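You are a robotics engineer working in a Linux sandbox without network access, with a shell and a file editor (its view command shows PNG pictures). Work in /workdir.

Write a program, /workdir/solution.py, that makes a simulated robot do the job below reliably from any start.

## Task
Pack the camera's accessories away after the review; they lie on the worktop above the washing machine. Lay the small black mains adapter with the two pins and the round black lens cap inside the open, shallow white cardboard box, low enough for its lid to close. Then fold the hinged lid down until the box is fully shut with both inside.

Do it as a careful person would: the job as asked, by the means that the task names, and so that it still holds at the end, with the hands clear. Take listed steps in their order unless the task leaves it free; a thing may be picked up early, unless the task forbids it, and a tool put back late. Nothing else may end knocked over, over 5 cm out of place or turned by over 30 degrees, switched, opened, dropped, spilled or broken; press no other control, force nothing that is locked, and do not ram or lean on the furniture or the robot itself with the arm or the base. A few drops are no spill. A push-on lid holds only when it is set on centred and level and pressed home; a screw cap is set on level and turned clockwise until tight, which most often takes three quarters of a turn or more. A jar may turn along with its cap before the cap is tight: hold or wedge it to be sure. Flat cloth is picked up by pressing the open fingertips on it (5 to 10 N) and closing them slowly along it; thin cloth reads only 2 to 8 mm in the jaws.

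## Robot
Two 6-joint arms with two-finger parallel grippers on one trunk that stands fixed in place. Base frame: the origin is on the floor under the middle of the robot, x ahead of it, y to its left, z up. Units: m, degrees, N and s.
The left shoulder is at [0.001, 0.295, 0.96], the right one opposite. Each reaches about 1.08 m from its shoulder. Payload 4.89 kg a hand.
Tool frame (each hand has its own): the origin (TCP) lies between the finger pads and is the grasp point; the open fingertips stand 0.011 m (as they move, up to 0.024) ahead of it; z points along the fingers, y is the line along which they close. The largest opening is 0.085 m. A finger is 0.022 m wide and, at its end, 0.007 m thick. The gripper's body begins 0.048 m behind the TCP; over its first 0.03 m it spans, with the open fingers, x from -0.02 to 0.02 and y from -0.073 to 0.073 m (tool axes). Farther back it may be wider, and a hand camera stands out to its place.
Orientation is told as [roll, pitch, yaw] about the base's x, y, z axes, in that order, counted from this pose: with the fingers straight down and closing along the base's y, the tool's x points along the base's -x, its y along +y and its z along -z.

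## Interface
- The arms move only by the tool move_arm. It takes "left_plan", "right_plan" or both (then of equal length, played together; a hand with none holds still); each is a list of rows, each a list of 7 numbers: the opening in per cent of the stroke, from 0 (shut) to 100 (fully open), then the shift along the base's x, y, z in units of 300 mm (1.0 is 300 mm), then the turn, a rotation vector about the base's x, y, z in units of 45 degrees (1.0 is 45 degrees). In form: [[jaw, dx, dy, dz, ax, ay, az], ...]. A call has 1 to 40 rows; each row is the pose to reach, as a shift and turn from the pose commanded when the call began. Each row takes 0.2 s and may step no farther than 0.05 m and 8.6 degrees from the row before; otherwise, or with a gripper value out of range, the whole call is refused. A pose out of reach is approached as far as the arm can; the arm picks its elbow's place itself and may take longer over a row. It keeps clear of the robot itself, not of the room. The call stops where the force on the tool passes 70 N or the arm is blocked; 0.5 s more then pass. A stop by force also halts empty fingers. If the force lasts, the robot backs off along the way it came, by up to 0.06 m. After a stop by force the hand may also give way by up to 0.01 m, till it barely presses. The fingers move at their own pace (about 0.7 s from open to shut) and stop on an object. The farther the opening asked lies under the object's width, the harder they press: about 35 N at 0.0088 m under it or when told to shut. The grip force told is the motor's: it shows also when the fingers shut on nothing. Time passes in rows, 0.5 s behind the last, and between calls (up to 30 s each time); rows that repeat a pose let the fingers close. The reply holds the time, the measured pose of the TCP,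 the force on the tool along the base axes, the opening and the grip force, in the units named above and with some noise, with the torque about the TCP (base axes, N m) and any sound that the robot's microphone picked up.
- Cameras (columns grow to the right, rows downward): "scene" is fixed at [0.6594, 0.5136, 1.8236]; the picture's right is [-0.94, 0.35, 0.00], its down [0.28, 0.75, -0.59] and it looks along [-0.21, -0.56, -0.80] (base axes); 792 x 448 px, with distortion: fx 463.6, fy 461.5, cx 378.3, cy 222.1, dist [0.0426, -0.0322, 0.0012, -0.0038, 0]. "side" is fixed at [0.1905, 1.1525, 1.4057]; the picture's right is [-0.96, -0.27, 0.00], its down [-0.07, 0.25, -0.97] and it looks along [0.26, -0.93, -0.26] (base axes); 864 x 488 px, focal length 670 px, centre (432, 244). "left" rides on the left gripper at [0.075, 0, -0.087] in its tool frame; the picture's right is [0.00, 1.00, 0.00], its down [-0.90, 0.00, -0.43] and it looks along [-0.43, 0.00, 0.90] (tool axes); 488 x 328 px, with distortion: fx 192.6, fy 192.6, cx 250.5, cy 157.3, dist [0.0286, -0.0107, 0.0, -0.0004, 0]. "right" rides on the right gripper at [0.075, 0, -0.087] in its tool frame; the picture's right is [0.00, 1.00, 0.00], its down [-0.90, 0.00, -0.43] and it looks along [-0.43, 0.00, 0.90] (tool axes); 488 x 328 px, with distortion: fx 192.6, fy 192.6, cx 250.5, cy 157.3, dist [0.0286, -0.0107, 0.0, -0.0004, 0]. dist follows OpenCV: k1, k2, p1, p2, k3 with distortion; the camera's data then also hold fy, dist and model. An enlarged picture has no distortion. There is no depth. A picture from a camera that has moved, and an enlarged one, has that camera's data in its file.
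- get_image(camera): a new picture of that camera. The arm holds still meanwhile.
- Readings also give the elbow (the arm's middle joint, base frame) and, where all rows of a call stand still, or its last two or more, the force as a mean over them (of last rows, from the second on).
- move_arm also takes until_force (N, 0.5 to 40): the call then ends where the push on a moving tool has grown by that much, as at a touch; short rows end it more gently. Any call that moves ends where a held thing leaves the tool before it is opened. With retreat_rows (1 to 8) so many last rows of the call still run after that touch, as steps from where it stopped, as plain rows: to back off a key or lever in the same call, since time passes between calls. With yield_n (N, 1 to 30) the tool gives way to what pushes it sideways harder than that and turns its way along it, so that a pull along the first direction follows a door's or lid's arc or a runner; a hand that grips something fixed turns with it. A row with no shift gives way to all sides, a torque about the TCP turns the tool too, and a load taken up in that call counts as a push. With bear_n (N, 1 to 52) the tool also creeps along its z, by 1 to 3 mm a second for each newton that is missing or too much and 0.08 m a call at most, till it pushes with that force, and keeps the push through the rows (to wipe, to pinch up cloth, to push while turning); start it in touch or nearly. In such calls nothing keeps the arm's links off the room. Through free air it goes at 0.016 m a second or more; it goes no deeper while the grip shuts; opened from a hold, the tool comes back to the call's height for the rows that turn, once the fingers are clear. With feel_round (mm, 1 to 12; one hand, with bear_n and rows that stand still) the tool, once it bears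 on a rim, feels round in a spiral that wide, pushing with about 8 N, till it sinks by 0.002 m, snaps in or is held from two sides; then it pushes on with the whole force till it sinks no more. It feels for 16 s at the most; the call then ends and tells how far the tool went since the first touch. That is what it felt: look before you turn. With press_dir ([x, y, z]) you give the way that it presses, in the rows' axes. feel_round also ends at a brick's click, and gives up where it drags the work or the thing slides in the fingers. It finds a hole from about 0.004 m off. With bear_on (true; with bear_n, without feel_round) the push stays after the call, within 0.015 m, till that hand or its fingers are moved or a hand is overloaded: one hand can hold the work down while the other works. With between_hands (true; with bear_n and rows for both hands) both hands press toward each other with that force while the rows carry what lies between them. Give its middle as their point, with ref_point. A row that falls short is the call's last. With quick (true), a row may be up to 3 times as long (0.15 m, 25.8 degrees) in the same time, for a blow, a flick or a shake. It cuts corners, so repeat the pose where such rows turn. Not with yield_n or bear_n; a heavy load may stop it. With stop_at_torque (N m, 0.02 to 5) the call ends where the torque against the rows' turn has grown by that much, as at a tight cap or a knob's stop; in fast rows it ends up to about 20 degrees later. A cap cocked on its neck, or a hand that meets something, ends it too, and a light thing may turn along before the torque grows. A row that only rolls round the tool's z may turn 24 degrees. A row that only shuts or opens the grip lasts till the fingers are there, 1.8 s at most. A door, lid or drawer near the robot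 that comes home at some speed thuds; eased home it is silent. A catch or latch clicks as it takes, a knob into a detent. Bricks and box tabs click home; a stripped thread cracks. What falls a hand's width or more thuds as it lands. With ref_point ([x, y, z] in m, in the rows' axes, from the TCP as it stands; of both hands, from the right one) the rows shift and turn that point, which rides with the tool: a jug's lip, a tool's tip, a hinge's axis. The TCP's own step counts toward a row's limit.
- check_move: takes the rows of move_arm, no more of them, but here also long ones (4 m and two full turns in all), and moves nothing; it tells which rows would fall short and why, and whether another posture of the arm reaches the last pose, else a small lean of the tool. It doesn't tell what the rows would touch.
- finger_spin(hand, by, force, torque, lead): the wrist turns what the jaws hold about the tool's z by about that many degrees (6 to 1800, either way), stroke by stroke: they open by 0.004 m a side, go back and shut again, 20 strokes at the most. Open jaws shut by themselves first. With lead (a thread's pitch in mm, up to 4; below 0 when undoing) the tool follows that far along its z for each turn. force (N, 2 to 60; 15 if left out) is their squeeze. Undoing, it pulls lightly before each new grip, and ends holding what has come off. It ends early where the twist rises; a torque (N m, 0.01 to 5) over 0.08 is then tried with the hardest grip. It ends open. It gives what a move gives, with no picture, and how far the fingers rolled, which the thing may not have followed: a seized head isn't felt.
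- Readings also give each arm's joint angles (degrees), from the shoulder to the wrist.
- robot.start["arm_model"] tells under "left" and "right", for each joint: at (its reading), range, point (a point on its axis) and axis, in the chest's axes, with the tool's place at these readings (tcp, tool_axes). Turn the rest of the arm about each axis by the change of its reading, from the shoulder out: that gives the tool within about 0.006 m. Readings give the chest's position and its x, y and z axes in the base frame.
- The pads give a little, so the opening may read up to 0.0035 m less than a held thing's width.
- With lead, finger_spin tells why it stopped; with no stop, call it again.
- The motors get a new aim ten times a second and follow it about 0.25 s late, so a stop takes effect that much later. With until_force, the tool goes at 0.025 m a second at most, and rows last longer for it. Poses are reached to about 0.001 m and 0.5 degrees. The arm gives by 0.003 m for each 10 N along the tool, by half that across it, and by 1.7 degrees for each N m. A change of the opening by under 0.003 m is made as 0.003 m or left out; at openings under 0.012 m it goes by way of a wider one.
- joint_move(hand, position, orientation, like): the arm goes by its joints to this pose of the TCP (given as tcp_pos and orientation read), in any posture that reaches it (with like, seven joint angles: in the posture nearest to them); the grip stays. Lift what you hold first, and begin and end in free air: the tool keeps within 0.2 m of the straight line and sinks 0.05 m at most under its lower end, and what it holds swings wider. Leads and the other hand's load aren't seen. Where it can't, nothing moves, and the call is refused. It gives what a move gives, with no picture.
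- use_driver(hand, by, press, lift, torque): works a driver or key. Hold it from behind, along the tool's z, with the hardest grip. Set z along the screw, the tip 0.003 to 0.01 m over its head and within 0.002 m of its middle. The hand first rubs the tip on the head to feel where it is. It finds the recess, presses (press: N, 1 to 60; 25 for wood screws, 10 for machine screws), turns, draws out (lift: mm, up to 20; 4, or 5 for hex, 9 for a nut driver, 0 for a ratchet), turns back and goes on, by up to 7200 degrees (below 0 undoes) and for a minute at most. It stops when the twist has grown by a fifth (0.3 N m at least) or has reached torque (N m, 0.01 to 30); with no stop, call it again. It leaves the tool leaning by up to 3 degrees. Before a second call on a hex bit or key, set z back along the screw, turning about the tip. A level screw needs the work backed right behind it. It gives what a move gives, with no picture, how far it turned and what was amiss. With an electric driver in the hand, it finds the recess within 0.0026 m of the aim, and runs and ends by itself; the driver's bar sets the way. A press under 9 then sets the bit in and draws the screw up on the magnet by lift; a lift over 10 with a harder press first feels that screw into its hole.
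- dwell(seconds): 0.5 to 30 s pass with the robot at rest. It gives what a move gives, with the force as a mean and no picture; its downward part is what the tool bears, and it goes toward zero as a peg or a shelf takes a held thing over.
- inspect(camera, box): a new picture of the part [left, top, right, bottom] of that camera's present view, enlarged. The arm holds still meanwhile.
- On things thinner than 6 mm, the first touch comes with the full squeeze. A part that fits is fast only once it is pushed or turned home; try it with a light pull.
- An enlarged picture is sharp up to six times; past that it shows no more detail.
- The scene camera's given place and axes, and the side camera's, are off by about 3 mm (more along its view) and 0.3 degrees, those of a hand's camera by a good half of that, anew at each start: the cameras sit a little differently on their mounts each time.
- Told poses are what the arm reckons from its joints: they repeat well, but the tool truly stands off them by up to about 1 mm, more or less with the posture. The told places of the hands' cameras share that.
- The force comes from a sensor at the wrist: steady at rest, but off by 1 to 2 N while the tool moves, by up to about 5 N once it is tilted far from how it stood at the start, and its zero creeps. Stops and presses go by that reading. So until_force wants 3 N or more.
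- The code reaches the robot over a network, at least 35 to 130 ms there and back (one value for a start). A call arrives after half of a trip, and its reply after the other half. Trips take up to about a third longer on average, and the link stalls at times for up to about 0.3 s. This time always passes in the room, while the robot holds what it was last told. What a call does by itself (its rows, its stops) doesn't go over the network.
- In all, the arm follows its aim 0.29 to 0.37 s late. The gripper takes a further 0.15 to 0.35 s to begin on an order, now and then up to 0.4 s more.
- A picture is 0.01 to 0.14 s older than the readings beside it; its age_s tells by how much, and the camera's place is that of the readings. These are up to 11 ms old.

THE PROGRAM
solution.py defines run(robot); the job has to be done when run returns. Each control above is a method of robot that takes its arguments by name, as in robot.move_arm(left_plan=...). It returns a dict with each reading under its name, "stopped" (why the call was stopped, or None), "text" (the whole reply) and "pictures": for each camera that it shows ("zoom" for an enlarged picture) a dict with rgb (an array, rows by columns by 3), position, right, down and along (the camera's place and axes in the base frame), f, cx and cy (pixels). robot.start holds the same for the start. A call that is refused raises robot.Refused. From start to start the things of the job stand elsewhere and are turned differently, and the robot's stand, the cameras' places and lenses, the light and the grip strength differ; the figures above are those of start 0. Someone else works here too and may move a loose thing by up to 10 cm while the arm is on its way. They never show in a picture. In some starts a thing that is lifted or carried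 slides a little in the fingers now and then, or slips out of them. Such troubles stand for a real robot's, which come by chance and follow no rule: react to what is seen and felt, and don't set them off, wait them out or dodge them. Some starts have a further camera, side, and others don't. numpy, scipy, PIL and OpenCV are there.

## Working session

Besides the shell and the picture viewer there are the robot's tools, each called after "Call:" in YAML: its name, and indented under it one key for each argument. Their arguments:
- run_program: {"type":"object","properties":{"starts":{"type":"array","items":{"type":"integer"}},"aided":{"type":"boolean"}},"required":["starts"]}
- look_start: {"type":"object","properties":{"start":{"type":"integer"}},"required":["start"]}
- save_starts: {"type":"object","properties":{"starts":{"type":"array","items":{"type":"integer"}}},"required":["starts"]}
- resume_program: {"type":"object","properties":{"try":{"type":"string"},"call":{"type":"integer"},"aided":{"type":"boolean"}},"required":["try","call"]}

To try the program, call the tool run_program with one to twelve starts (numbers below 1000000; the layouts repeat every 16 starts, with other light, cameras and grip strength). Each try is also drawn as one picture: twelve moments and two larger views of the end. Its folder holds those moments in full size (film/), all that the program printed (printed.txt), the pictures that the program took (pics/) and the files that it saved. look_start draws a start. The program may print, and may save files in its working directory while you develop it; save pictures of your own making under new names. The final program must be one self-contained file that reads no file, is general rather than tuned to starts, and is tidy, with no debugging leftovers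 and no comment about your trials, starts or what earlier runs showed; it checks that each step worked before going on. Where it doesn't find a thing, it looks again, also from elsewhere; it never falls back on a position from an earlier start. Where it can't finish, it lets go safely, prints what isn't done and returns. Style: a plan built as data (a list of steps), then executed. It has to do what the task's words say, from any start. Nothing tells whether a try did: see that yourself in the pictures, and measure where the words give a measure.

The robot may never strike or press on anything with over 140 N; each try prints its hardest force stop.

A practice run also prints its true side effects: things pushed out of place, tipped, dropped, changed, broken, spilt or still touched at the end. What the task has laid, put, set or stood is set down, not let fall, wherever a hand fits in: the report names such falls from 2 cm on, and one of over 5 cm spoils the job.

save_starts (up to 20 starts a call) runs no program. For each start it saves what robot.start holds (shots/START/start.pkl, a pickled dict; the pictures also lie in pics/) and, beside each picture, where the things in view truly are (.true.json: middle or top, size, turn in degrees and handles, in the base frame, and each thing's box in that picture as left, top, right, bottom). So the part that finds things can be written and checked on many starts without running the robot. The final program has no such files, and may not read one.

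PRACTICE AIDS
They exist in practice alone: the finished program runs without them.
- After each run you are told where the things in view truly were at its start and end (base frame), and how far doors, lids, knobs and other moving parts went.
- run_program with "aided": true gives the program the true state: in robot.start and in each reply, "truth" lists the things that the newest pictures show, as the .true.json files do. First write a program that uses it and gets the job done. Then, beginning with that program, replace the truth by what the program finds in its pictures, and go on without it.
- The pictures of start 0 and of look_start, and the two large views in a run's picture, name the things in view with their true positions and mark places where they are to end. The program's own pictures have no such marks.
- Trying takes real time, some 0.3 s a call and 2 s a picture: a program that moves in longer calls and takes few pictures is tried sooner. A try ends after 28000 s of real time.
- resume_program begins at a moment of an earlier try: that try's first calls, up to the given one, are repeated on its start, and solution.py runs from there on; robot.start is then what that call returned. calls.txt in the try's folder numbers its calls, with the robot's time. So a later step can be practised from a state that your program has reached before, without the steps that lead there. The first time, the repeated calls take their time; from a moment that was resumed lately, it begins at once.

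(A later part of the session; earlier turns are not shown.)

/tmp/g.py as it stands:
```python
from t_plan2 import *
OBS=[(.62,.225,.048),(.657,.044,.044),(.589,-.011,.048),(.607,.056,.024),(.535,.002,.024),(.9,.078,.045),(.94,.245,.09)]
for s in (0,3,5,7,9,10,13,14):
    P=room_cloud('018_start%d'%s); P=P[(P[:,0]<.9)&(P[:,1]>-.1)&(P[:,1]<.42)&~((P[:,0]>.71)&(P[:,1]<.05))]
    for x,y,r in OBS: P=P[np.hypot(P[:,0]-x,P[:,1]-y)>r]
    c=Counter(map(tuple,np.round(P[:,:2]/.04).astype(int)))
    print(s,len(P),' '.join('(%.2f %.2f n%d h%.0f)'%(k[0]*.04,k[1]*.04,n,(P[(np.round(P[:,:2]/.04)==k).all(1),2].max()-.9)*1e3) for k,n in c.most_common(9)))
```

```bash
cd /workdir && cp /tmp/g.py dev/t_ghost.py && python dev/t_ghost.py
```

```text
0 468 (0.68 0.08 n329 h53) (0.68 0.32 n74 h20) (0.84 0.08 n40 h161) (0.72 0.16 n17 h23) (0.72 -0.08 n8 h23)
3 102 (0.84 0.08 n42 h170) (0.68 0.08 n29 h44) (0.64 0.32 n22 h23) (0.72 -0.04 n6 h83) (0.60 0.04 n2 h65) (0.84 0.04 n1 h116)
5 563 (0.68 0.08 n249 h50) (0.84 0.08 n92 h167) (0.68 0.32 n89 h23) (0.72 0.32 n69 h23) (0.64 0.32 n26 h23) (0.68 -0.08 n18 h47) (0.72 -0.04 n6 h14) (0.84 0.04 n4 h89) (0.72 0.16 n3 h26)
7 314 (0.64 0.32 n133 h20) (0.68 0.08 n60 h56) (0.84 0.08 n49 h161) (0.84 0.04 n27 h212) (0.68 0.32 n17 h20) (0.80 0.04 n15 h20) (0.60 -0.08 n7 h68) (0.60 0.04 n3 h59) (0.60 -0.04 n2 h20)
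9 262 (0.68 0.08 n123 h26) (0.72 0.16 n46 h26) (0.68 0.32 n44 h23) (0.68 0.00 n19 h26) (0.68 -0.04 n9 h59) (0.72 -0.04 n5 h59) (0.84 0.08 n5 h77) (0.84 0.04 n4 h77) (0.80 0.04 n2 h32)
10 331 (0.68 0.08 n150 h56) (0.84 0.08 n61 h167) (0.64 0.32 n52 h20) (0.72 0.32 n13 h20) (0.72 -0.04 n10 h14) (0.72 0.16 n10 h26) (0.64 0.16 n9 h26) (0.88 0.04 n9 h17) (0.68 0.32 n6 h20)
13 169 (0.84 0.08 n128 h176) (0.68 0.08 n27 h47) (0.80 0.04 n9 h35) (0.80 0.08 n2 h14) (0.68 -0.04 n1 h14) (0.64 0.32 n1 h23) (0.84 0.04 n1 h83)
14 193 (0.68 0.08 n85 h44) (0.80 0.04 n34 h32) (0.84 0.08 n27 h161) (0.84 0.04 n15 h53) (0.64 0.28 n11 h14) (0.60 -0.08 n6 h59) (0.56 -0.08 n6 h59) (0.64 0.32 n5 h23) (0.72 -0.04 n2 h44)
```

Call:
run_program:
  starts: [105,110,111,112,113,114,115,116]
  aided: true

```text
start 105: the program ran to its end; ended at 361 s after 201 calls; force stops 0; side effects: none; picture: runs/020_start105/film.png
truly, at the start (base frame, m): mains adapter middle [0.56, 0.18, 0.912], turned -90.0 degrees; camera box inside top [0.6, -0.16, 0.903], turned -90.0 degrees; lens cap middle [0.72, 0.21, 0.905], turned -90.0 degrees; camera box lid middle [0.7, -0.161, 1.026], turned to 98.0 degrees (shut 0.0, open 150.0); right heat dial middle [0.8, -0.212, 1.192], turned to 0.0 degrees (shut 0.0, open 300.0); camera box middle [0.6, -0.16, 0.918], turned -90.0 degrees; latte mug middle [0.571, 0.043, 0.964], turned 166.0 degrees; fryer timer dial middle [0.806, -0.104, 1.192], turned to 0.0 degrees (shut 0.0, open 300.0); guide leaflet middle [0.6, -0.105, 0.904], its own corners [[0.548, -0.073, 0.904], [0.552, -0.143, 0.904], [0.652, -0.137, 0.904], [0.648, -0.068, 0.904]], 100% lying open; tea mug middle [0.641, 0.098, 0.954], turned 167.0 degrees; left heat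 dial middle [0.812, 0.004, 1.192], turned to 0.0 degrees (shut 0.0, open 300.0)
truly, at the end (base frame, m): mains adapter middle [0.569, -0.115, 0.916], turned -118.0 degrees; camera box inside top [0.6, -0.16, 0.903], turned -90.0 degrees; lens cap middle [0.596, -0.179, 0.908], turned -72.0 degrees; camera box lid middle [0.6, -0.16, 0.939], turned to -0.0 degrees (shut 0.0, open 150.0); tumbler middle [0.62, 0.275, 0.946], turned -90.0 degrees; right heat dial middle [0.8, -0.212, 1.192], turned to 0.0 degrees (shut 0.0, open 300.0); camera box middle [0.6, -0.16, 0.918], turned -90.0 degrees
truly, parts that move: camera box lid turns from 0 (shut) to 150 (open) degrees: 98 at the start, -0 to 98 on the way, -0 at the end; right heat dial turns from 0 (shut) to 300 (open) degrees: 0 at the start, 0 to 0 on the way, 0 at the end; fryer timer dial turns from 0 (shut) to 300 (open) degrees: 0 at the start, 0 to 0 on the way, 0 at the end; left heat dial turns from 0 (shut) to 300 (open) degrees: 0 at the start, 0 to 0 on the way, 0 at the end; left fryer drawer slides from 0 (shut) to 200 (open) mm: 0 at the start, 0 to 0 on the way, 0 at the end; right fryer drawer slides from 0 (shut) to 200 (open) mm: 0 at the start, 0 to 0 on the way, 0 at the end; small cabinet door turns from 0 (shut) to 100 (open) degrees: 0 at the start, 0 to 0 on the way, 0 at the end; tap spout turns from 0 (shut) to 60 (open) degrees: 0 at the start, 0 to 0 on the way, 0 at the end
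Done.

start 110: the program ran to its end; ended at 355 s after 201 calls; force stops 0; side effects: none; picture: runs/020_start110/film.png
truly, at the start (base frame, m): mains adapter middle [0.577, 0.152, 0.912], turned 129.0 degrees; camera box inside top [0.65, -0.16, 0.903], turned -90.0 degrees; lens cap middle [0.77, 0.21, 0.905], turned -90.0 degrees; camera box lid middle [0.75, -0.161, 1.026], turned to 98.0 degrees (shut 0.0, open 150.0); latte mug middle [0.621, 0.043, 0.964], turned 166.0 degrees; tea mug middle [0.691, 0.098, 0.954], turned 167.0 degrees; tumbler middle [0.67, 0.275, 0.946], turned -90.0 degrees; left heat dial middle [0.862, 0.004, 1.192], turned to 0.0 degrees (shut 0.0, open 300.0)
truly, at the end (base frame, m): mains adapter middle [0.627, -0.116, 0.916], turned -126.0 degrees; camera box inside top [0.65, -0.16, 0.903], turned -90.0 degrees; lens cap middle [0.647, -0.194, 0.908], turned -91.0 degrees; camera box lid middle [0.65, -0.16, 0.939], turned to -0.0 degrees (shut 0.0, open 150.0); tumbler middle [0.67, 0.275, 0.946], turned -90.0 degrees; right heat dial middle [0.85, -0.212, 1.192], turned to 0.0 degrees (shut 0.0, open 300.0)
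truly, parts that move: camera box lid turns from 0 (shut) to 150 (open) degrees: 98 at the start, -0 to 98 on the way, -0 at the end; left heat dial turns from 0 (shut) to 300 (open) degrees: 0 at the start, 0 to 0 on the way, 0 at the end; fryer timer dial turns from 0 (shut) to 300 (open) degrees: 0 at the start, 0 to 0 on the way, 0 at the end; right heat dial turns from 0 (shut) to 300 (open) degrees: 0 at the start, 0 to 0 on the way, 0 at the end; left fryer drawer slides from 0 (shut) to 200 (open) mm: 0 at the start, 0 to 0 on the way, 0 at the end; right fryer drawer slides from 0 (shut) to 200 (open) mm: 0 at the start, 0 to 0 on the way, 0 at the end; program dial turns from 0 (shut) to 324 (open) degrees: 0 at the start, 0 to 0 on the way, 0 at the end; tap spout turns from 0 (shut) to 60 (open) degrees: 0 at the start, 0 to 0 on the way, 0 at the end
Done.

start 111: the program ran to its end; ended at 350 s after 201 calls; force stops 0; side effects: none; picture: runs/020_start111/film.png
truly, at the start (base frame, m): mains adapter middle [0.649, 0.192, 0.912], turned 6.0 degrees; camera box inside top [0.7, -0.16, 0.903], turned -90.0 degrees; lens cap middle [0.82, 0.21, 0.905], turned -90.0 degrees; camera box lid middle [0.8, -0.16, 1.026], turned to 98.0 degrees (shut 0.0, open 150.0); latte mug middle [0.671, 0.043, 0.964], turned 166.0 degrees; tea mug middle [0.741, 0.098, 0.954], turned 167.0 degrees; tumbler middle [0.72, 0.275, 0.946], turned -90.0 degrees
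truly, at the end (base frame, m): mains adapter middle [0.67, -0.111, 0.916], turned 98.0 degrees; camera box inside top [0.7, -0.16, 0.903], turned -90.0 degrees; lens cap middle [0.691, -0.183, 0.908], turned -134.0 degrees; camera box lid middle [0.7, -0.16, 0.939], turned to -0.0 degrees (shut 0.0, open 150.0); tumbler middle [0.72, 0.275, 0.946], turned -90.0 degrees
truly, parts that move: camera box lid turns from 0 (shut) to 150 (open) degrees: 98 at the start, -0 to 98 on the way, -0 at the end; fryer timer dial turns from 0 (shut) to 300 (open) degrees: 0 at the start, 0 to 0 on the way, 0 at the end; left heat dial turns from 0 (shut) to 300 (open) degrees: 0 at the start, 0 to 0 on the way, 0 at the end; right heat dial turns from 0 (shut) to 300 (open) degrees: 0 at the start, 0 to 0 on the way, 0 at the end; left fryer drawer slides from 0 (shut) to 200 (open) mm: 0 at the start, 0 to 0 on the way, 0 at the end; right fryer drawer slides from 0 (shut) to 200 (open) mm: 0 at the start, 0 to 0 on the way, 0 at the end; program dial turns from 0 (shut) to 324 (open) degrees: 0 at the start, 0 to 0 on the way, 0 at the end; tap spout turns from 0 (shut) to 60 (open) degrees: 0 at the start, 0 to 0 on the way, 0 at the end
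Done.

start 112: the program ran to its end; ended at 405 s after 214 calls; force stops 0; side effects: none; picture: runs/020_start112/film.png
truly, at the start (base frame, m): mains adapter middle [0.518, 0.28, 0.912], turned 84.0 degrees; camera box inside top [0.6, -0.21, 0.903], turned -90.0 degrees; lens cap middle [0.72, 0.16, 0.905], turned -90.0 degrees; camera box lid middle [0.7, -0.21, 1.026], turned to 98.0 degrees (shut 0.0, open 150.0); latte mug middle [0.571, -0.007, 0.964], turned 166.0 degrees; tumbler middle [0.62, 0.225, 0.946], turned -90.0 degrees; tea mug middle [0.641, 0.048, 0.954], turned 167.0 degrees; right heat dial middle [0.801, -0.262, 1.192], turned to 0.0 degrees (shut 0.0, open 300.0); camera box middle [0.6, -0.21, 0.918], turned -90.0 degrees; fryer timer dial middle [0.806, -0.154, 1.192], turned to 0.0 degrees (shut 0.0, open 300.0); left heat dial middle [0.812, -0.046, 1.192], turned to 0.0 degrees (shut 0.0, open 300.0); guide leaflet middle [0.6, -0.155, 0.904], its own corners [[0.548, -0.123, 0.904], [0.552, -0.193, 0.904], [0.652, -0.187, 0.904], [0.648, -0.117, 0.904]], 100% lying open; soap drawer middle [0.542, 0.154, 0.791], slid to 0.0 (shut 0.0, open 0.19)
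truly, at the end (base frame, m): mains adapter middle [0.571, -0.15, 0.916], turned 132.0 degrees; camera box inside top [0.6, -0.21, 0.903], turned -90.0 degrees; lens cap middle [0.599, -0.231, 0.908], turned -54.0 degrees; camera box lid middle [0.6, -0.21, 0.939], turned to -0.0 degrees (shut 0.0, open 150.0); right heat dial middle [0.801, -0.262, 1.192], turned to 0.0 degrees (shut 0.0, open 300.0); tumbler middle [0.62, 0.225, 0.946], turned -90.0 degrees; camera box middle [0.6, -0.21, 0.918], turned -90.0 degrees; fryer timer dial middle [0.806, -0.154, 1.192], turned to 0.0 degrees (shut 0.0, open 300.0); right fryer drawer middle [0.818, -0.271, 0.996], slid to 0.0 (shut 0.0, open 0.2); guide leaflet middle [0.6, -0.155, 0.904], its own corners [[0.548, -0.123, 0.904], [0.552, -0.193, 0.904], [0.652, -0.187, 0.904], [0.648, -0.117, 0.904]], 100% lying open
truly, parts that move: camera box lid turns from 0 (shut) to 150 (open) degrees: 98 at the start, -0 to 98 on the way, -0 at the end; right heat dial turns from 0 (shut) to 300 (open) degrees: 0 at the start, 0 to 0 on the way, 0 at the end; fryer timer dial turns from 0 (shut) to 300 (open) degrees: 0 at the start, 0 to 0 on the way, 0 at the end; left heat dial turns from 0 (shut) to 300 (open) degrees: 0 at the start, 0 to 0 on the way, 0 at the end; soap drawer slides from 0 (shut) to 190 (open) mm: 0 at the start, 0 to 0 on the way, 0 at the end; left fryer drawer slides from 0 (shut) to 200 (open) mm: 0 at the start, 0 to 0 on the way, 0 at the end; right fryer drawer slides from 0 (shut) to 200 (open) mm: 0 at the start, 0 to 0 on the way, 0 at the end; small cabinet door turns from 0 (shut) to 100 (open) degrees: 0 at the start, 0 to 0 on the way, 0 at the end
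Trying to set the adapter in a clear place beside the cap: the fingers did not close on the mains adapter.
Done.

start 113: the program ran to its end; ended at 194 s after 145 calls; force stops 0; side effects: none; picture: runs/020_start113/film.png
truly, at the start (base frame, m): mains adapter middle [0.76, 0.367, 0.912], turned -38.0 degrees; camera box inside top [0.65, -0.11, 0.903], turned -90.0 degrees; lens cap middle [0.77, 0.26, 0.905], turned -90.0 degrees; camera box lid middle [0.75, -0.111, 1.026], turned to 98.0 degrees (shut 0.0, open 150.0); right heat dial middle [0.85, -0.162, 1.192], turned to 0.0 degrees (shut 0.0, open 300.0); camera box middle [0.65, -0.11, 0.918], turned -90.0 degrees; fryer timer dial middle [0.856, -0.054, 1.192], turned to 0.0 degrees (shut 0.0, open 300.0); guide leaflet middle [0.65, -0.055, 0.904], its own corners [[0.598, -0.023, 0.904], [0.602, -0.093, 0.904], [0.702, -0.087, 0.904], [0.698, -0.018, 0.904]], 100% lying open; latte mug middle [0.621, 0.093, 0.964], turned 166.0 degrees; right fryer drawer middle [0.868, -0.171, 0.996], slid to 0.0 (shut 0.0, open 0.2); left heat dial middle [0.862, 0.054, 1.192], turned to 0.0 degrees (shut 0.0, open 300.0)
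truly, at the end (base frame, m): mains adapter middle [0.76, 0.367, 0.912], turned -38.0 degrees; camera box inside top [0.65, -0.11, 0.903], turned -90.0 degrees; lens cap middle [0.77, 0.26, 0.905], turned -90.0 degrees; camera box lid middle [0.75, -0.111, 1.026], turned to 98.0 degrees (shut 0.0, open 150.0); tumbler middle [0.67, 0.325, 0.946], turned -90.0 degrees
truly, parts that move: camera box lid turns from 0 (shut) to 150 (open) degrees: 98 at the start, 98 to 98 on the way, 98 at the end; right heat dial turns from 0 (shut) to 300 (open) degrees: 0 at the start, 0 to 0 on the way, 0 at the end; fryer timer dial turns from 0 (shut) to 300 (open) degrees: 0 at the start, 0 to 0 on the way, 0 at the end; right fryer drawer slides from 0 (shut) to 200 (open) mm: 0 at the start, 0 to 0 on the way, 0 at the end; left heat dial turns from 0 (shut) to 300 (open) degrees: 0 at the start, 0 to 0 on the way, 0 at the end; left fryer drawer slides from 0 (shut) to 200 (open) mm: 0 at the start, 0 to 0 on the way, 0 at the end; washer power button slides from 0 (shut) to 2 (open) mm: -0 at the start, -0 to -0 on the way, -0 at the end; program dial turns from 0 (shut) to 324 (open) degrees: 0 at the start, 0 to 0 on the way, 0 at the end
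Trying to set the adapter in a clear place beside the cap: the left hand could not reach its aim.
Trying to set the adapter in a clear place beside the cap: the left hand could not reach its aim.
Trying to set the adapter in a clear place beside the cap: the left hand could not reach its aim.
Trying to set the adapter in a clear place beside the cap: the left hand could not reach its aim.
Trying to set the adapter in a clear place beside the cap: the left hand could not reach its aim.
Not done: set the adapter in a clear place beside the cap; rest the cap on the adapter for a deep grip; lay the cap in the box; lay the adapter in the box; fold the lid down; make sure that the box is shut.

start 114: the program ran to its end; ended at 509 s after 387 calls; force stops 0; side effects: none; picture: runs/020_start114/film.png
truly, at the start (base frame, m): mains adapter middle [0.523, 0.208, 0.912], turned -67.0 degrees; camera box inside top [0.6, -0.16, 0.903], turned -90.0 degrees; lens cap middle [0.72, 0.21, 0.905], turned -90.0 degrees; camera box lid middle [0.7, -0.16, 1.026], turned to 98.0 degrees (shut 0.0, open 150.0); latte mug middle [0.571, 0.043, 0.964], turned 166.0 degrees; tea mug middle [0.641, 0.098, 0.954], turned 167.0 degrees; tumbler middle [0.62, 0.275, 0.946], turned -90.0 degrees; left heat dial middle [0.812, 0.004, 1.192], turned to 0.0 degrees (shut 0.0, open 300.0); fryer timer dial middle [0.806, -0.104, 1.192], turned to 0.0 degrees (shut 0.0, open 300.0)
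truly, at the end (base frame, m): mains adapter middle [0.802, 0.225, 0.912], turned -129.0 degrees; camera box inside top [0.6, -0.16, 0.903], turned -90.0 degrees; lens cap middle [0.767, 0.213, 0.917], turned -50.0 degrees; camera box lid middle [0.7, -0.16, 1.026], turned to 98.0 degrees (shut 0.0, open 150.0); tumbler middle [0.62, 0.275, 0.946], turned -90.0 degrees; right heat dial middle [0.801, -0.212, 1.192], turned to 0.0 degrees (shut 0.0, open 300.0); camera box middle [0.6, -0.16, 0.918], turned -90.0 degrees
truly, parts that move: camera box lid turns from 0 (shut) to 150 (open) degrees: 98 at the start, 98 to 98 on the way, 98 at the end; left heat dial turns from 0 (shut) to 300 (open) degrees: 0 at the start, 0 to 0 on the way, 0 at the end; fryer timer dial turns from 0 (shut) to 300 (open) degrees: 0 at the start, 0 to 0 on the way, 0 at the end; right heat dial turns from 0 (shut) to 300 (open) degrees: 0 at the start, 0 to 0 on the way, 0 at the end; left fryer drawer slides from 0 (shut) to 200 (open) mm: 0 at the start, 0 to 0 on the way, 0 at the end; right fryer drawer slides from 0 (shut) to 200 (open) mm: 0 at the start, 0 to 0 on the way, 0 at the end; small cabinet door turns from 0 (shut) to 100 (open) degrees: 0 at the start, 0 to 0 on the way, 0 at the end; tap spout turns from 0 (shut) to 60 (open) degrees: 0 at the start, 0 to 0 on the way, 0 at the end
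Trying to rest the cap on the adapter for a deep grip: the lens cap slipped out of the fingers.
Trying to rest the cap on the adapter for a deep grip: the mains adapter is not where it was expected.
Trying to rest the cap on the adapter for a deep grip: the mains adapter is not where it was expected.
Trying to rest the cap on the adapter for a deep grip: the mains adapter is not where it was expected.
Trying to set the adapter in a clear place beside the cap: the lens cap is not where it was expected.
Not done: find the box, the adapter and the cap; set the adapter in a clear place beside the cap; rest the cap on the adapter for a deep grip; lay the cap in the box; lay the adapter in the box; fold the lid down; make sure that the box is shut.

start 115: the program ran to its end; ended at 157 s after 112 calls; force stops 0; side effects: none; picture: runs/020_start115/film.png
truly, at the start (base frame, m): mains adapter middle [0.633, 0.147, 0.912], turned 1.0 degrees; camera box inside top [0.7, -0.16, 0.903], turned -90.0 degrees; lens cap middle [0.82, 0.21, 0.905], turned -90.0 degrees; camera box lid middle [0.8, -0.161, 1.026], turned to 98.0 degrees (shut 0.0, open 150.0)
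truly, at the end (base frame, m): mains adapter middle [0.672, 0.092, 0.912], turned -14.0 degrees; camera box inside top [0.7, -0.16, 0.903], turned -90.0 degrees; lens cap middle [0.82, 0.21, 0.905], turned -90.0 degrees; camera box lid middle [0.8, -0.161, 1.026], turned to 98.0 degrees (shut 0.0, open 150.0); tumbler middle [0.72, 0.275, 0.946], turned -90.0 degrees
truly, parts that move: camera box lid turns from 0 (shut) to 150 (open) degrees: 98 at the start, 98 to 98 on the way, 98 at the end; fryer timer dial turns from 0 (shut) to 300 (open) degrees: 0 at the start, 0 to 0 on the way, 0 at the end; left heat dial turns from 0 (shut) to 300 (open) degrees: 0 at the start, 0 to 0 on the way, 0 at the end; right heat dial turns from 0 (shut) to 300 (open) degrees: 0 at the start, 0 to 0 on the way, 0 at the end; left fryer drawer slides from 0 (shut) to 200 (open) mm: 0 at the start, 0 to 0 on the way, 0 at the end; right fryer drawer slides from 0 (shut) to 200 (open) mm: 0 at the start, 0 to 0 on the way, 0 at the end; program dial turns from 0 (shut) to 324 (open) degrees: 0 at the start, 0 to 0 on the way, 0 at the end; washer power button slides from 0 (shut) to 2 (open) mm: -0 at the start, -0 to -0 on the way, -0 at the end
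Trying to set the adapter in a clear place beside the cap: the fingers did not close on the mains adapter.
Trying to set the adapter in a clear place beside the cap: there is no clear way to grip and carry the mains adapter.
Trying to set the adapter in a clear place beside the cap: there is no clear way to grip and carry the mains adapter.
Trying to set the adapter in a clear place beside the cap: there is no clear way to grip and carry the mains adapter.
Trying to set the adapter in a clear place beside the cap: there is no clear way to grip and carry the mains adapter.
Not done: set the adapter in a clear place beside the cap; rest the cap on the adapter for a deep grip; lay the cap in the box; lay the adapter in the box; fold the lid down; make sure that the box is shut.

start 116: the program ran to its end; ended at 356 s after 188 calls; force stops 0; side effects: none; picture: runs/020_start116/film.png
truly, at the start (base frame, m): mains adapter middle [0.524, 0.186, 0.912], turned 88.0 degrees; camera box inside top [0.6, -0.21, 0.903], turned -90.0 degrees; lens cap middle [0.72, 0.16, 0.905], turned -90.0 degrees; camera box lid middle [0.7, -0.211, 1.026], turned to 98.0 degrees (shut 0.0, open 150.0); latte mug middle [0.571, -0.007, 0.964], turned 166.0 degrees; tumbler middle [0.62, 0.225, 0.946], turned -90.0 degrees; tea mug middle [0.641, 0.048, 0.954], turned 167.0 degrees; right heat dial middle [0.8, -0.262, 1.192], turned to 0.0 degrees (shut 0.0, open 300.0); fryer timer dial middle [0.806, -0.154, 1.192], turned to 0.0 degrees (shut 0.0, open 300.0); left heat dial middle [0.812, -0.046, 1.192], turned to 0.0 degrees (shut 0.0, open 300.0); camera box middle [0.6, -0.21, 0.918], turned -90.0 degrees; guide leaflet middle [0.6, -0.155,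 0.904], its own corners [[0.548, -0.123, 0.904], [0.552, -0.193, 0.904], [0.652, -0.187, 0.904], [0.648, -0.118, 0.904]], 100% lying open; soap drawer middle [0.543, 0.154, 0.791], slid to 0.0 (shut 0.0, open 0.19)
truly, at the end (base frame, m): mains adapter middle [0.601, -0.159, 0.916], turned 73.0 degrees; camera box inside top [0.6, -0.21, 0.903], turned -90.0 degrees; lens cap middle [0.584, -0.234, 0.908], turned -90.0 degrees; camera box lid middle [0.6, -0.21, 0.939], turned to -0.0 degrees (shut 0.0, open 150.0); right heat dial middle [0.8, -0.262, 1.192], turned to 0.0 degrees (shut 0.0, open 300.0); tumbler middle [0.62, 0.225, 0.946], turned -90.0 degrees; camera box middle [0.6, -0.21, 0.918], turned -90.0 degrees; fryer timer dial middle [0.806, -0.154, 1.192], turned to 0.0 degrees (shut 0.0, open 300.0); right fryer drawer middle [0.818, -0.271, 0.996], slid to 0.0 (shut 0.0, open 0.2); guide leaflet middle [0.6, -0.155, 0.904], its own corners [[0.548, -0.123, 0.904], [0.552, -0.193, 0.904], [0.652, -0.187, 0.904], [0.648, -0.117, 0.904]], 100% lying open
truly, parts that move: camera box lid turns from 0 (shut) to 150 (open) degrees: 98 at the start, -0 to 98 on the way, -0 at the end; right heat dial turns from 0 (shut) to 300 (open) degrees: 0 at the start, 0 to 0 on the way, 0 at the end; fryer timer dial turns from 0 (shut) to 300 (open) degrees: 0 at the start, 0 to 0 on the way, 0 at the end; left heat dial turns from 0 (shut) to 300 (open) degrees: 0 at the start, 0 to 0 on the way, 0 at the end; soap drawer slides from 0 (shut) to 190 (open) mm: 0 at the start, 0 to 0 on the way, 0 at the end; left fryer drawer slides from 0 (shut) to 200 (open) mm: 0 at the start, 0 to 0 on the way, 0 at the end; right fryer drawer slides from 0 (shut)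 to 200 (open) mm: 0 at the start, 0 to 0 on the way, 0 at the end; small cabinet door turns from 0 (shut) to 100 (open) degrees: 0 at the start, 0 to 0 on the way, 0 at the end
Done.
```

```bash
cd /workdir && wc -l src/* && cat src/a_head.py src/b_see.py
```

```text
  211 src/a_head.py
  145 src/b_see.py
  284 src/c_plan.py
   79 src/d_hand.py
  376 src/e_job.py
 1095 total
"""Pack a mains adapter and a lens cap into an open box and fold its lid shut.

Both hand cameras survey the worktop, and the edges in their pictures are triangulated into a
map of what stands on it. The left hand carries the things along routes planned in that map.
The cap is so thin that the fingertips barely hold it, so it is first rested on the adapter,
where the fingers can reach down past its rim. The right hand then eases the lid down.

Lengths are in metres, angles in degrees, places in the robot's base frame. A pose is the TCP's
x, y, z, roll, pitch and yaw.
"""
from collections import Counter, namedtuple
from dataclasses import dataclass, replace
from functools import cache, partial
from itertools import cycle, product
from typing import Callable

import cv2
import numpy as np
from scipy import ndimage, sparse
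from scipy.sparse.csgraph import dijkstra
from scipy.spatial import cKDTree
from scipy.spatial.transform import Rotation

WORKTOP = 0.90
WORK_AREA = ((0.38, 1.08), (-0.44, 0.56))

BOX_HALF = np.array([0.088, 0.102])  # from the middle to the hinge side, and along the hinge
BOX_WALL = 0.003
BOX_FLOOR = 0.003
BOX_RIM = 0.037
HINGE_HEIGHT = 0.039
LID_LENGTH = 0.176
SHUT_HEIGHT = 0.041

STROKE = 0.085
FINGER_HALF_WIDTH = 0.011
WRIST_BEHIND_TCP = 0.242
FINGERS_DOWN = np.diag([-1.0, 1.0, -1.0])
UP = np.array([0.0, 0.0, 1.0])


class Trouble(Exception):
    """A step could not be completed."""


# ---------------------------------------------------------------- shapes

def turn(axis, degrees):
    return Rotation.from_euler(axis, degrees, degrees=True).as_matrix()


def tool_axes(pose):
    return turn("xyz", pose[3:]) @ FINGERS_DOWN


def raised(pose, height):
    return pose + np.r_[UP * height, 0, 0, 0]


def block(x, y, z, spacing=0.004):
    """Points on the surface of a cuboid with these three ranges."""
    ticks = [np.linspace(lo, hi, int(np.ceil(abs(hi - lo) / spacing)) + 1) for lo, hi in (x, y, z)]
    grid = np.stack(np.meshgrid(*ticks, indexing="ij"), -1)
    skin = np.ones(grid.shape[:3], bool)
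    skin[1:-1, 1:-1, 1:-1] = False
    return grid[skin]


def contour(half_x, half_y, corner, height, middle=(0.0, 0.0)):
    """Points round a level rounded rectangle, and their outward normals."""
    angle = np.radians(np.arange(0.5, 360, 1.0))
    ring = np.sign([np.cos(angle), np.sin(angle)]).T * [half_x - corner, half_y - corner]
    ring = ring + corner * np.c_[np.cos(angle), np.sin(angle)]
    ring = np.vstack([ring, ring[:1]])
    run = np.r_[0, np.cumsum(np.linalg.norm(np.diff(ring, axis=0), axis=1))]
    even = np.linspace(0, run[-1], int(run[-1] / 0.001), endpoint=False)
    points = np.stack([np.interp(even, run, ring[:, axis]) for axis in (0, 1)], -1)
    normals = (np.roll(points, -1, 0) - np.roll(points, 1, 0)) @ [[0, -1], [1, 0]]
    normals /= np.linalg.norm(normals, axis=1, keepdims=True)
    return np.c_[points + middle, np.full(len(points), height)], normals


def circle(radius, height):
    return contour(radius, radius, radius, height)


@dataclass(frozen=True)
class Place:
    """Where something stands, its underside `level` above the worktop, and how surely it was seen."""
    x: float
    y: float
    yaw: float
    level: float = 0.0
    certainty: float = 0.0

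    @property
    def foot(self):
        return np.array([self.x, self.y, WORKTOP + self.level])

    def to_base(self, points):
        return np.asarray(points) @ turn("z", self.yaw).T + self.foot

    def to_own(self, points):
        return (np.asarray(points) - self.foot) @ turn("z", self.yaw)

    def distance(self, points):
        return np.linalg.norm((points - self.foot)[..., :2], axis=-1)


class Pattern:
    """How a thing looks from above: contours, each weighted by how it brightens outward.

    The weights are scaled so that a match of `convincing` gives a certainty of one.
    """

    def __init__(self, convincing, *strokes, level=0.0):
        slopes = np.vstack([weight * normals for (_, normals), weight in strokes])
        self.slopes = slopes / np.linalg.norm(slopes, axis=1).sum() / convincing
        self.points, self.level = np.vstack([points for (points, _), _ in strokes]), level
        self.radius = np.linalg.norm(self.points[:, :2], axis=1).max()


@dataclass(frozen=True, eq=False)
class Thing:
    """A thing to pack, in its own frame: the origin is under the part that the fingers hold."""
    name: str
    width: float
    height: float
    is_round: bool
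    surface: np.ndarray
    loose: tuple
    boxed: tuple
    slot: tuple  # its preferred place in the box


ADAPTER = Thing(
    name="mains adapter", width=0.036, height=0.024, is_round=False, slot=(-0.02, 0.05),
    surface=np.vstack([block((-0.022, 0.022), (-0.018, 0.018), (0.0, 0.024)),
                       block((0.022, 0.04), (-0.012, 0.012), (0.01, 0.014))]),
    loose=(Pattern(0.18, (contour(0.0195, 0.0165, 0.004, 0.022), -0.7),
                   (contour(0.0225, 0.0195, 0.005, 0.012), 0.7),
                   (contour(0.011, 0.003, 0.002, 0.024), -1.0),
                   (contour(0.009, 0.0018, 0.0018, 0.012, (0.03, 0.0095)), -1.5),
                   (contour(0.009, 0.0018, 0.0018, 0.012, (0.03, -0.0095)), -1.5),
                   (contour(0.029, 0.026, 0.01, 0.0), 0.3)),),
    boxed=(Pattern(0.34, (contour(0.0215, 0.018, 0.003, 0.022), 1.0),
                   (contour(0.0215, 0.018, 0.003, 0.002), 1.0),
                   (contour(0.011, 0.003, 0.002, 0.024), -2.5), level=BOX_FLOOR),))

CAP = Thing(
    name="lens cap", width=0.059, height=0.009, is_round=True, slot=(-0.02, -0.04),
    surface=np.vstack([circle(radius, height)[0][::3] for radius in (0.01, 0.02, 0.0295) for height in (0.0, 0.009)]),
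    loose=tuple(Pattern(0.18, (circle(0.0315, 0.001), 1.0), (circle(0.0285, 0.005), -0.6),
                        (circle(0.0255, 0.01), 0.6), level=level) for level in (0.0, ADAPTER.height)),
    boxed=(Pattern(0.4, (circle(0.0295, 0.005), 1.0), level=BOX_FLOOR),))


def rim_pattern():
    """The white walls, lighter than the dark worktop outside and than the shade that they cast inside."""
    def facing(axis, signs, inset):
        points, normals = contour(*(BOX_HALF - inset), 0.001, BOX_RIM)
        chosen = np.isin(np.rint(normals[:, axis]), signs)
        return points[chosen], normals[chosen]

    return Pattern(0.35, (facing(0, [-1], BOX_WALL), 1.0), (facing(1, [-1, 1], 0.0), -1.0),
                   (facing(0, [-1], 0.016), -0.7), (facing(0, [1], 0.014), 0.7))


def lid_edge(angle):
    """The middle of the lid's free edge in the box's frame, whose x points to the hinge."""
    angle = np.radians(angle)
    return np.array([BOX_HALF[0] - LID_LENGTH * np.cos(angle), 0.0, HINGE_HEIGHT + LID_LENGTH * np.sin(angle)])


def box_surface(lid_angle):
    """Points on the walls and the lid in the box's frame."""
    walls = [contour(*(BOX_HALF - inset), 0.001, BOX_RIM)[0] for inset in (0.0, BOX_WALL)]
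    spine = np.linspace([BOX_HALF[0], 0.0, HINGE_HEIGHT], lid_edge(lid_angle), 60)
    lid = spine[:, None] + block((-0.002, 0.002), (-BOX_HALF[1], BOX_HALF[1]), (0.0, 0.0))
    return np.vstack(walls + [lid.reshape(-1, 3)])


def within_box(box, points, margin=0.0):
    return (np.abs(box.to_own(points)[..., :2]) < BOX_HALF + margin).all(-1)


def tip_length(opening):
    """How far the fingertips stand ahead of the TCP; the linkage lengthens as it shuts."""
    return np.sqrt(0.0571 ** 2 - (opening / 2 - 0.0054) ** 2) - 0.0325


@cache
def gripper_surface(opening):
    """Points on the fingers, their links, the body, the camera and the wrist in the tool frame."""
    half, tip = opening / 2, tip_length(opening)
    link = block((-0.014, 0.014), (-0.012, 0.0), (-0.093, tip - 0.042), 0.006)
    link[:, 1] += np.interp(link[:, 2], [-0.085, tip - 0.042], [0.07, half + 0.033])
    finger = np.vstack([block((-FINGER_HALF_WIDTH, FINGER_HALF_WIDTH), (half, half + 0.007), (tip - 0.04, tip)),
                        block((-0.008, 0.008), (half + 0.007, half + 0.014), (tip - 0.04, tip - 0.006), 0.007),
                        block((-0.02, 0.02), (half, half + 0.014), (tip - 0.055, tip - 0.04), 0.007),
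                        link])
    wrist = [circle(0.04, z)[0][::10] for z in np.arange(-0.095, -0.3, -0.012)]
    return np.vstack([finger, finger * [1, -1, 1], *wrist,
                      block((-0.02, 0.02), (-0.043, 0.043), (-0.095, -0.048), 0.01),
                      block((0.04, 0.098), (-0.016, 0.016), (-0.118, -0.081), 0.008),
                      block((-0.056, -0.02), (-0.016, 0.016), (-0.122, -0.078), 0.008)])


def gripper_at(pose, opening):
    return pose[:3] + gripper_surface(opening) @ tool_axes(pose).T


# ---------------------------------------------------------------- seeing

BLUR = 0.0027  # as an angle of view


class Grid:
    """A level raster over a range of x (rows) and a range of y (columns)."""

    def __init__(self, x, y, cell):
        self.corner, self.cell = np.array([x[0], y[0]]), cell
        self.shape = (int(round((x[1] - x[0]) / cell)) + 1, int(round((y[1] - y[0]) / cell)) + 1)

    @classmethod
    def around(cls, place, radius, cell):
        return cls((place.x - radius, place.x + radius), (place.y - radius, place.y + radius), cell)

    def cells(self, points):
        """The rows and columns of those points that lie on the grid, and which points they are."""
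        index = np.rint((points[:, :2] - self.corner) / self.cell).astype(int)
        inside = (index >= 0).all(1) & (index < self.shape).all(1)
        return tuple(index[inside].T), inside

    def points(self):
        flat = self.corner + self.cell * np.moveaxis(np.indices(self.shape), 0, -1)
        return np.dstack([flat, np.full(self.shape, WORKTOP)])


class View:
    """An enlarged (hence undistorted) picture, reduced to the level direction in which it brightens.

    That direction is the same from every standpoint for a level edge, so views add up where such
    an edge truly is and cancel elsewhere.
    """

    def __init__(self, picture, gripper):
        self.position = np.array(picture["position"])
        lens = np.array([[picture["f"], 0, picture["cx"]], [0, picture["f"], picture["cy"]], [0, 0, 1]])
        self.to_pixels = lens @ np.array([picture["right"], picture["down"], picture["along"]])
        blur = max(0.8, BLUR * picture["f"])
        grey = cv2.GaussianBlur(picture["rgb"].astype(np.float32).mean(2), (0, 0), blur)

        clear = np.ones(grey.shape, np.uint8)
        for u, v, depth in (gripper - self.position) @ self.to_pixels.T:
            if depth > 0.03:
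                cv2.circle(clear, (int(u / depth), int(v / depth)), int(picture["f"] * 0.006 / depth), 0, -1)

        tone = np.log(grey + 0.5 * np.median(grey) + 1)
        du, dv = cv2.Sobel(tone, cv2.CV_32F, 1, 0), cv2.Sobel(tone, cv2.CV_32F, 0, 1)
        contrast = np.hypot(du, dv)
        grain = max(np.percentile(contrast[clear > 0], 35), 0.005)
        nearby = 2 * cv2.GaussianBlur(contrast ** 2, (0, 0), 2.5 * blur) + (2 * grain) ** 2
        strength = np.minimum(contrast / np.sqrt(nearby), 1) * clear
        v, u = np.indices(grey.shape)
        normal = np.dstack([du, dv, -du * u - dv * v]) @ self.to_pixels
        heading = np.arctan2(normal[..., 1], normal[..., 0])
        self.field = np.dstack([strength * np.cos(heading), strength * np.sin(heading), clear]).astype(np.float32)

        scaled = [np.clip(20 * d / grain, -2e4, 2e4).astype(np.int16) for d in (du, dv)]
        edge = (cv2.Canny(*scaled, 35, 60, L2gradient=True) > 0) & (clear > 0)
        rays = np.c_[u[edge], v[edge], np.ones(edge.sum())] @ np.linalg.inv(self.to_pixels).T
        falling = rays[:, 2] < -0.2
        self.rays = rays[falling] / -rays[falling, 2:]
        self.headings = np.c_[np.cos(heading[edge]), np.sin(heading[edge])][falling]

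    def field_on(self, grid, z):
        x, y = grid.corner - self.position[:2]
        warp = self.to_pixels @ [[0, grid.cell, x], [grid.cell, 0, y], [0, 0, z - self.position[2]]]
        return cv2.warpPerspective(self.field, warp, grid.shape[::-1], flags=cv2.INTER_LINEAR | cv2.WARP_INVERSE_MAP)

    def field_at(self, points):
        u, v, depth = ((points - self.position) @ self.to_pixels.T).astype(np.float32).T[:, None]
        return cv2.remap(self.field, u / depth, v / depth, cv2.INTER_LINEAR)[0] * (depth.T > 0)


def level_slopes(views, grid, z):
    """The mean direction of brightening at height z; cells that few views show count for less."""
    total = sum(view.field_on(grid, z) for view in views)
    return total[..., :2] / (total[..., 2:] + min(0.17 * len(views), 3))


def match(views, pattern, grid, yaws, allowed):
    """The place among the allowed cells where a pattern fits the views best."""
    heights = pattern.points[:, 2]
    layers = {z: level_slopes(views, grid, WORKTOP + pattern.level + z) for z in np.unique(heights)}
    radius = int(pattern.radius / grid.cell) + 2
    best = Place(*grid.corner, 0.0, pattern.level, -1.0)
    for yaw in yaws:
        spin = turn("z", yaw)[:2, :2]
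        index = np.rint(pattern.points[:, :2] @ spin.T / grid.cell).astype(int) + radius
        score = 0
        for z, layer in layers.items():
            kernel = np.zeros((2 * radius + 1, 2 * radius + 1, 2), np.float32)
            np.add.at(kernel, tuple(index[heights == z].T), pattern.slopes[heights == z] @ spin.T)
            for axis in (0, 1):
                score += cv2.filter2D(layer[..., axis], -1, kernel[..., axis], borderType=cv2.BORDER_CONSTANT)
        score = np.where(allowed, score, -1.0)
        cell = np.unravel_index(score.argmax(), score.shape)
        if score[cell] > best.certainty:
            best = Place(*(grid.corner + grid.cell * np.array(cell)), yaw, pattern.level, float(score[cell]))
    return best


def search(views, pattern, grid, yaws, allowed):
    """A coarse match over the grid, then a fine one about the best place."""
    rough = match(views, pattern, grid, yaws, allowed)
    if rough.certainty < 0:
        return rough
    fine = Grid.around(rough, pattern.radius + 0.006, 0.0007)
    spread = np.ptp(yaws[:2]) * np.linspace(-1, 1, 11)
    return match(views, pattern, fine, np.unique(rough.yaw + spread), rough.distance(fine.points()) < 0.005)


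def measure_lid(views, box):
    """The lid's angle: the one at which the views agree best on an edge along its free end."""
    def evidence(angle):
        edge = box.to_base(lid_edge(angle) + np.outer(np.linspace(-0.9, 0.9, 60), [0, BOX_HALF[1], 0]))
        total = sum(view.field_at(edge) for view in views)
        return abs(np.mean(total[:, :2] @ turn("z", box.yaw)[:2, 0] / (total[:, 2] + 0.17 * len(views))))

    return max(np.arange(60.0, 150.0, 0.25), key=evidence)


def edge_cloud(views):
    """Triangulate the pictures' edges: each goes to the height at which the other views agree most."""
    grid = Grid(*WORK_AREA, 0.002)
    origins = np.vstack([np.broadcast_to(view.position, view.rays.shape) for view in views])
    rays, headings = np.vstack([view.rays for view in views]), np.vstack([view.headings for view in views])
    owners = np.concatenate([np.full(len(view.rays), number) for number, view in enumerate(views)])
    agreement, cloud = np.zeros(len(rays)), np.zeros_like(rays)
    for z in WORKTOP + np.arange(-0.1, 0.32, 0.003):
        slopes = level_slopes(views, grid, z)
        sharpness = np.sqrt(cv2.GaussianBlur((slopes ** 2).sum(2), (0, 0), 1.0))
        points = origins + rays * (origins[:, 2:] - z)
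        cells, inside = grid.cells(points)
        score = np.zeros(len(rays))
        score[inside] = ((slopes[cells] * headings[inside]).sum(1) + sharpness[cells]) / 2
        better = score > agreement
        agreement[better], cloud[better] = score[better], points[better]
    sure = (agreement > 0.22) & (cloud[:, 2] > WORKTOP + 0.012)
    cloud, owners = cloud[sure], owners[sure]
    witnesses = sum(np.isfinite(cKDTree(cloud[owners == number]).query(cloud, distance_upper_bound=0.003)[0])
                    for number in np.unique(owners))
    return cloud[witnesses >= len(views) / 4]
```

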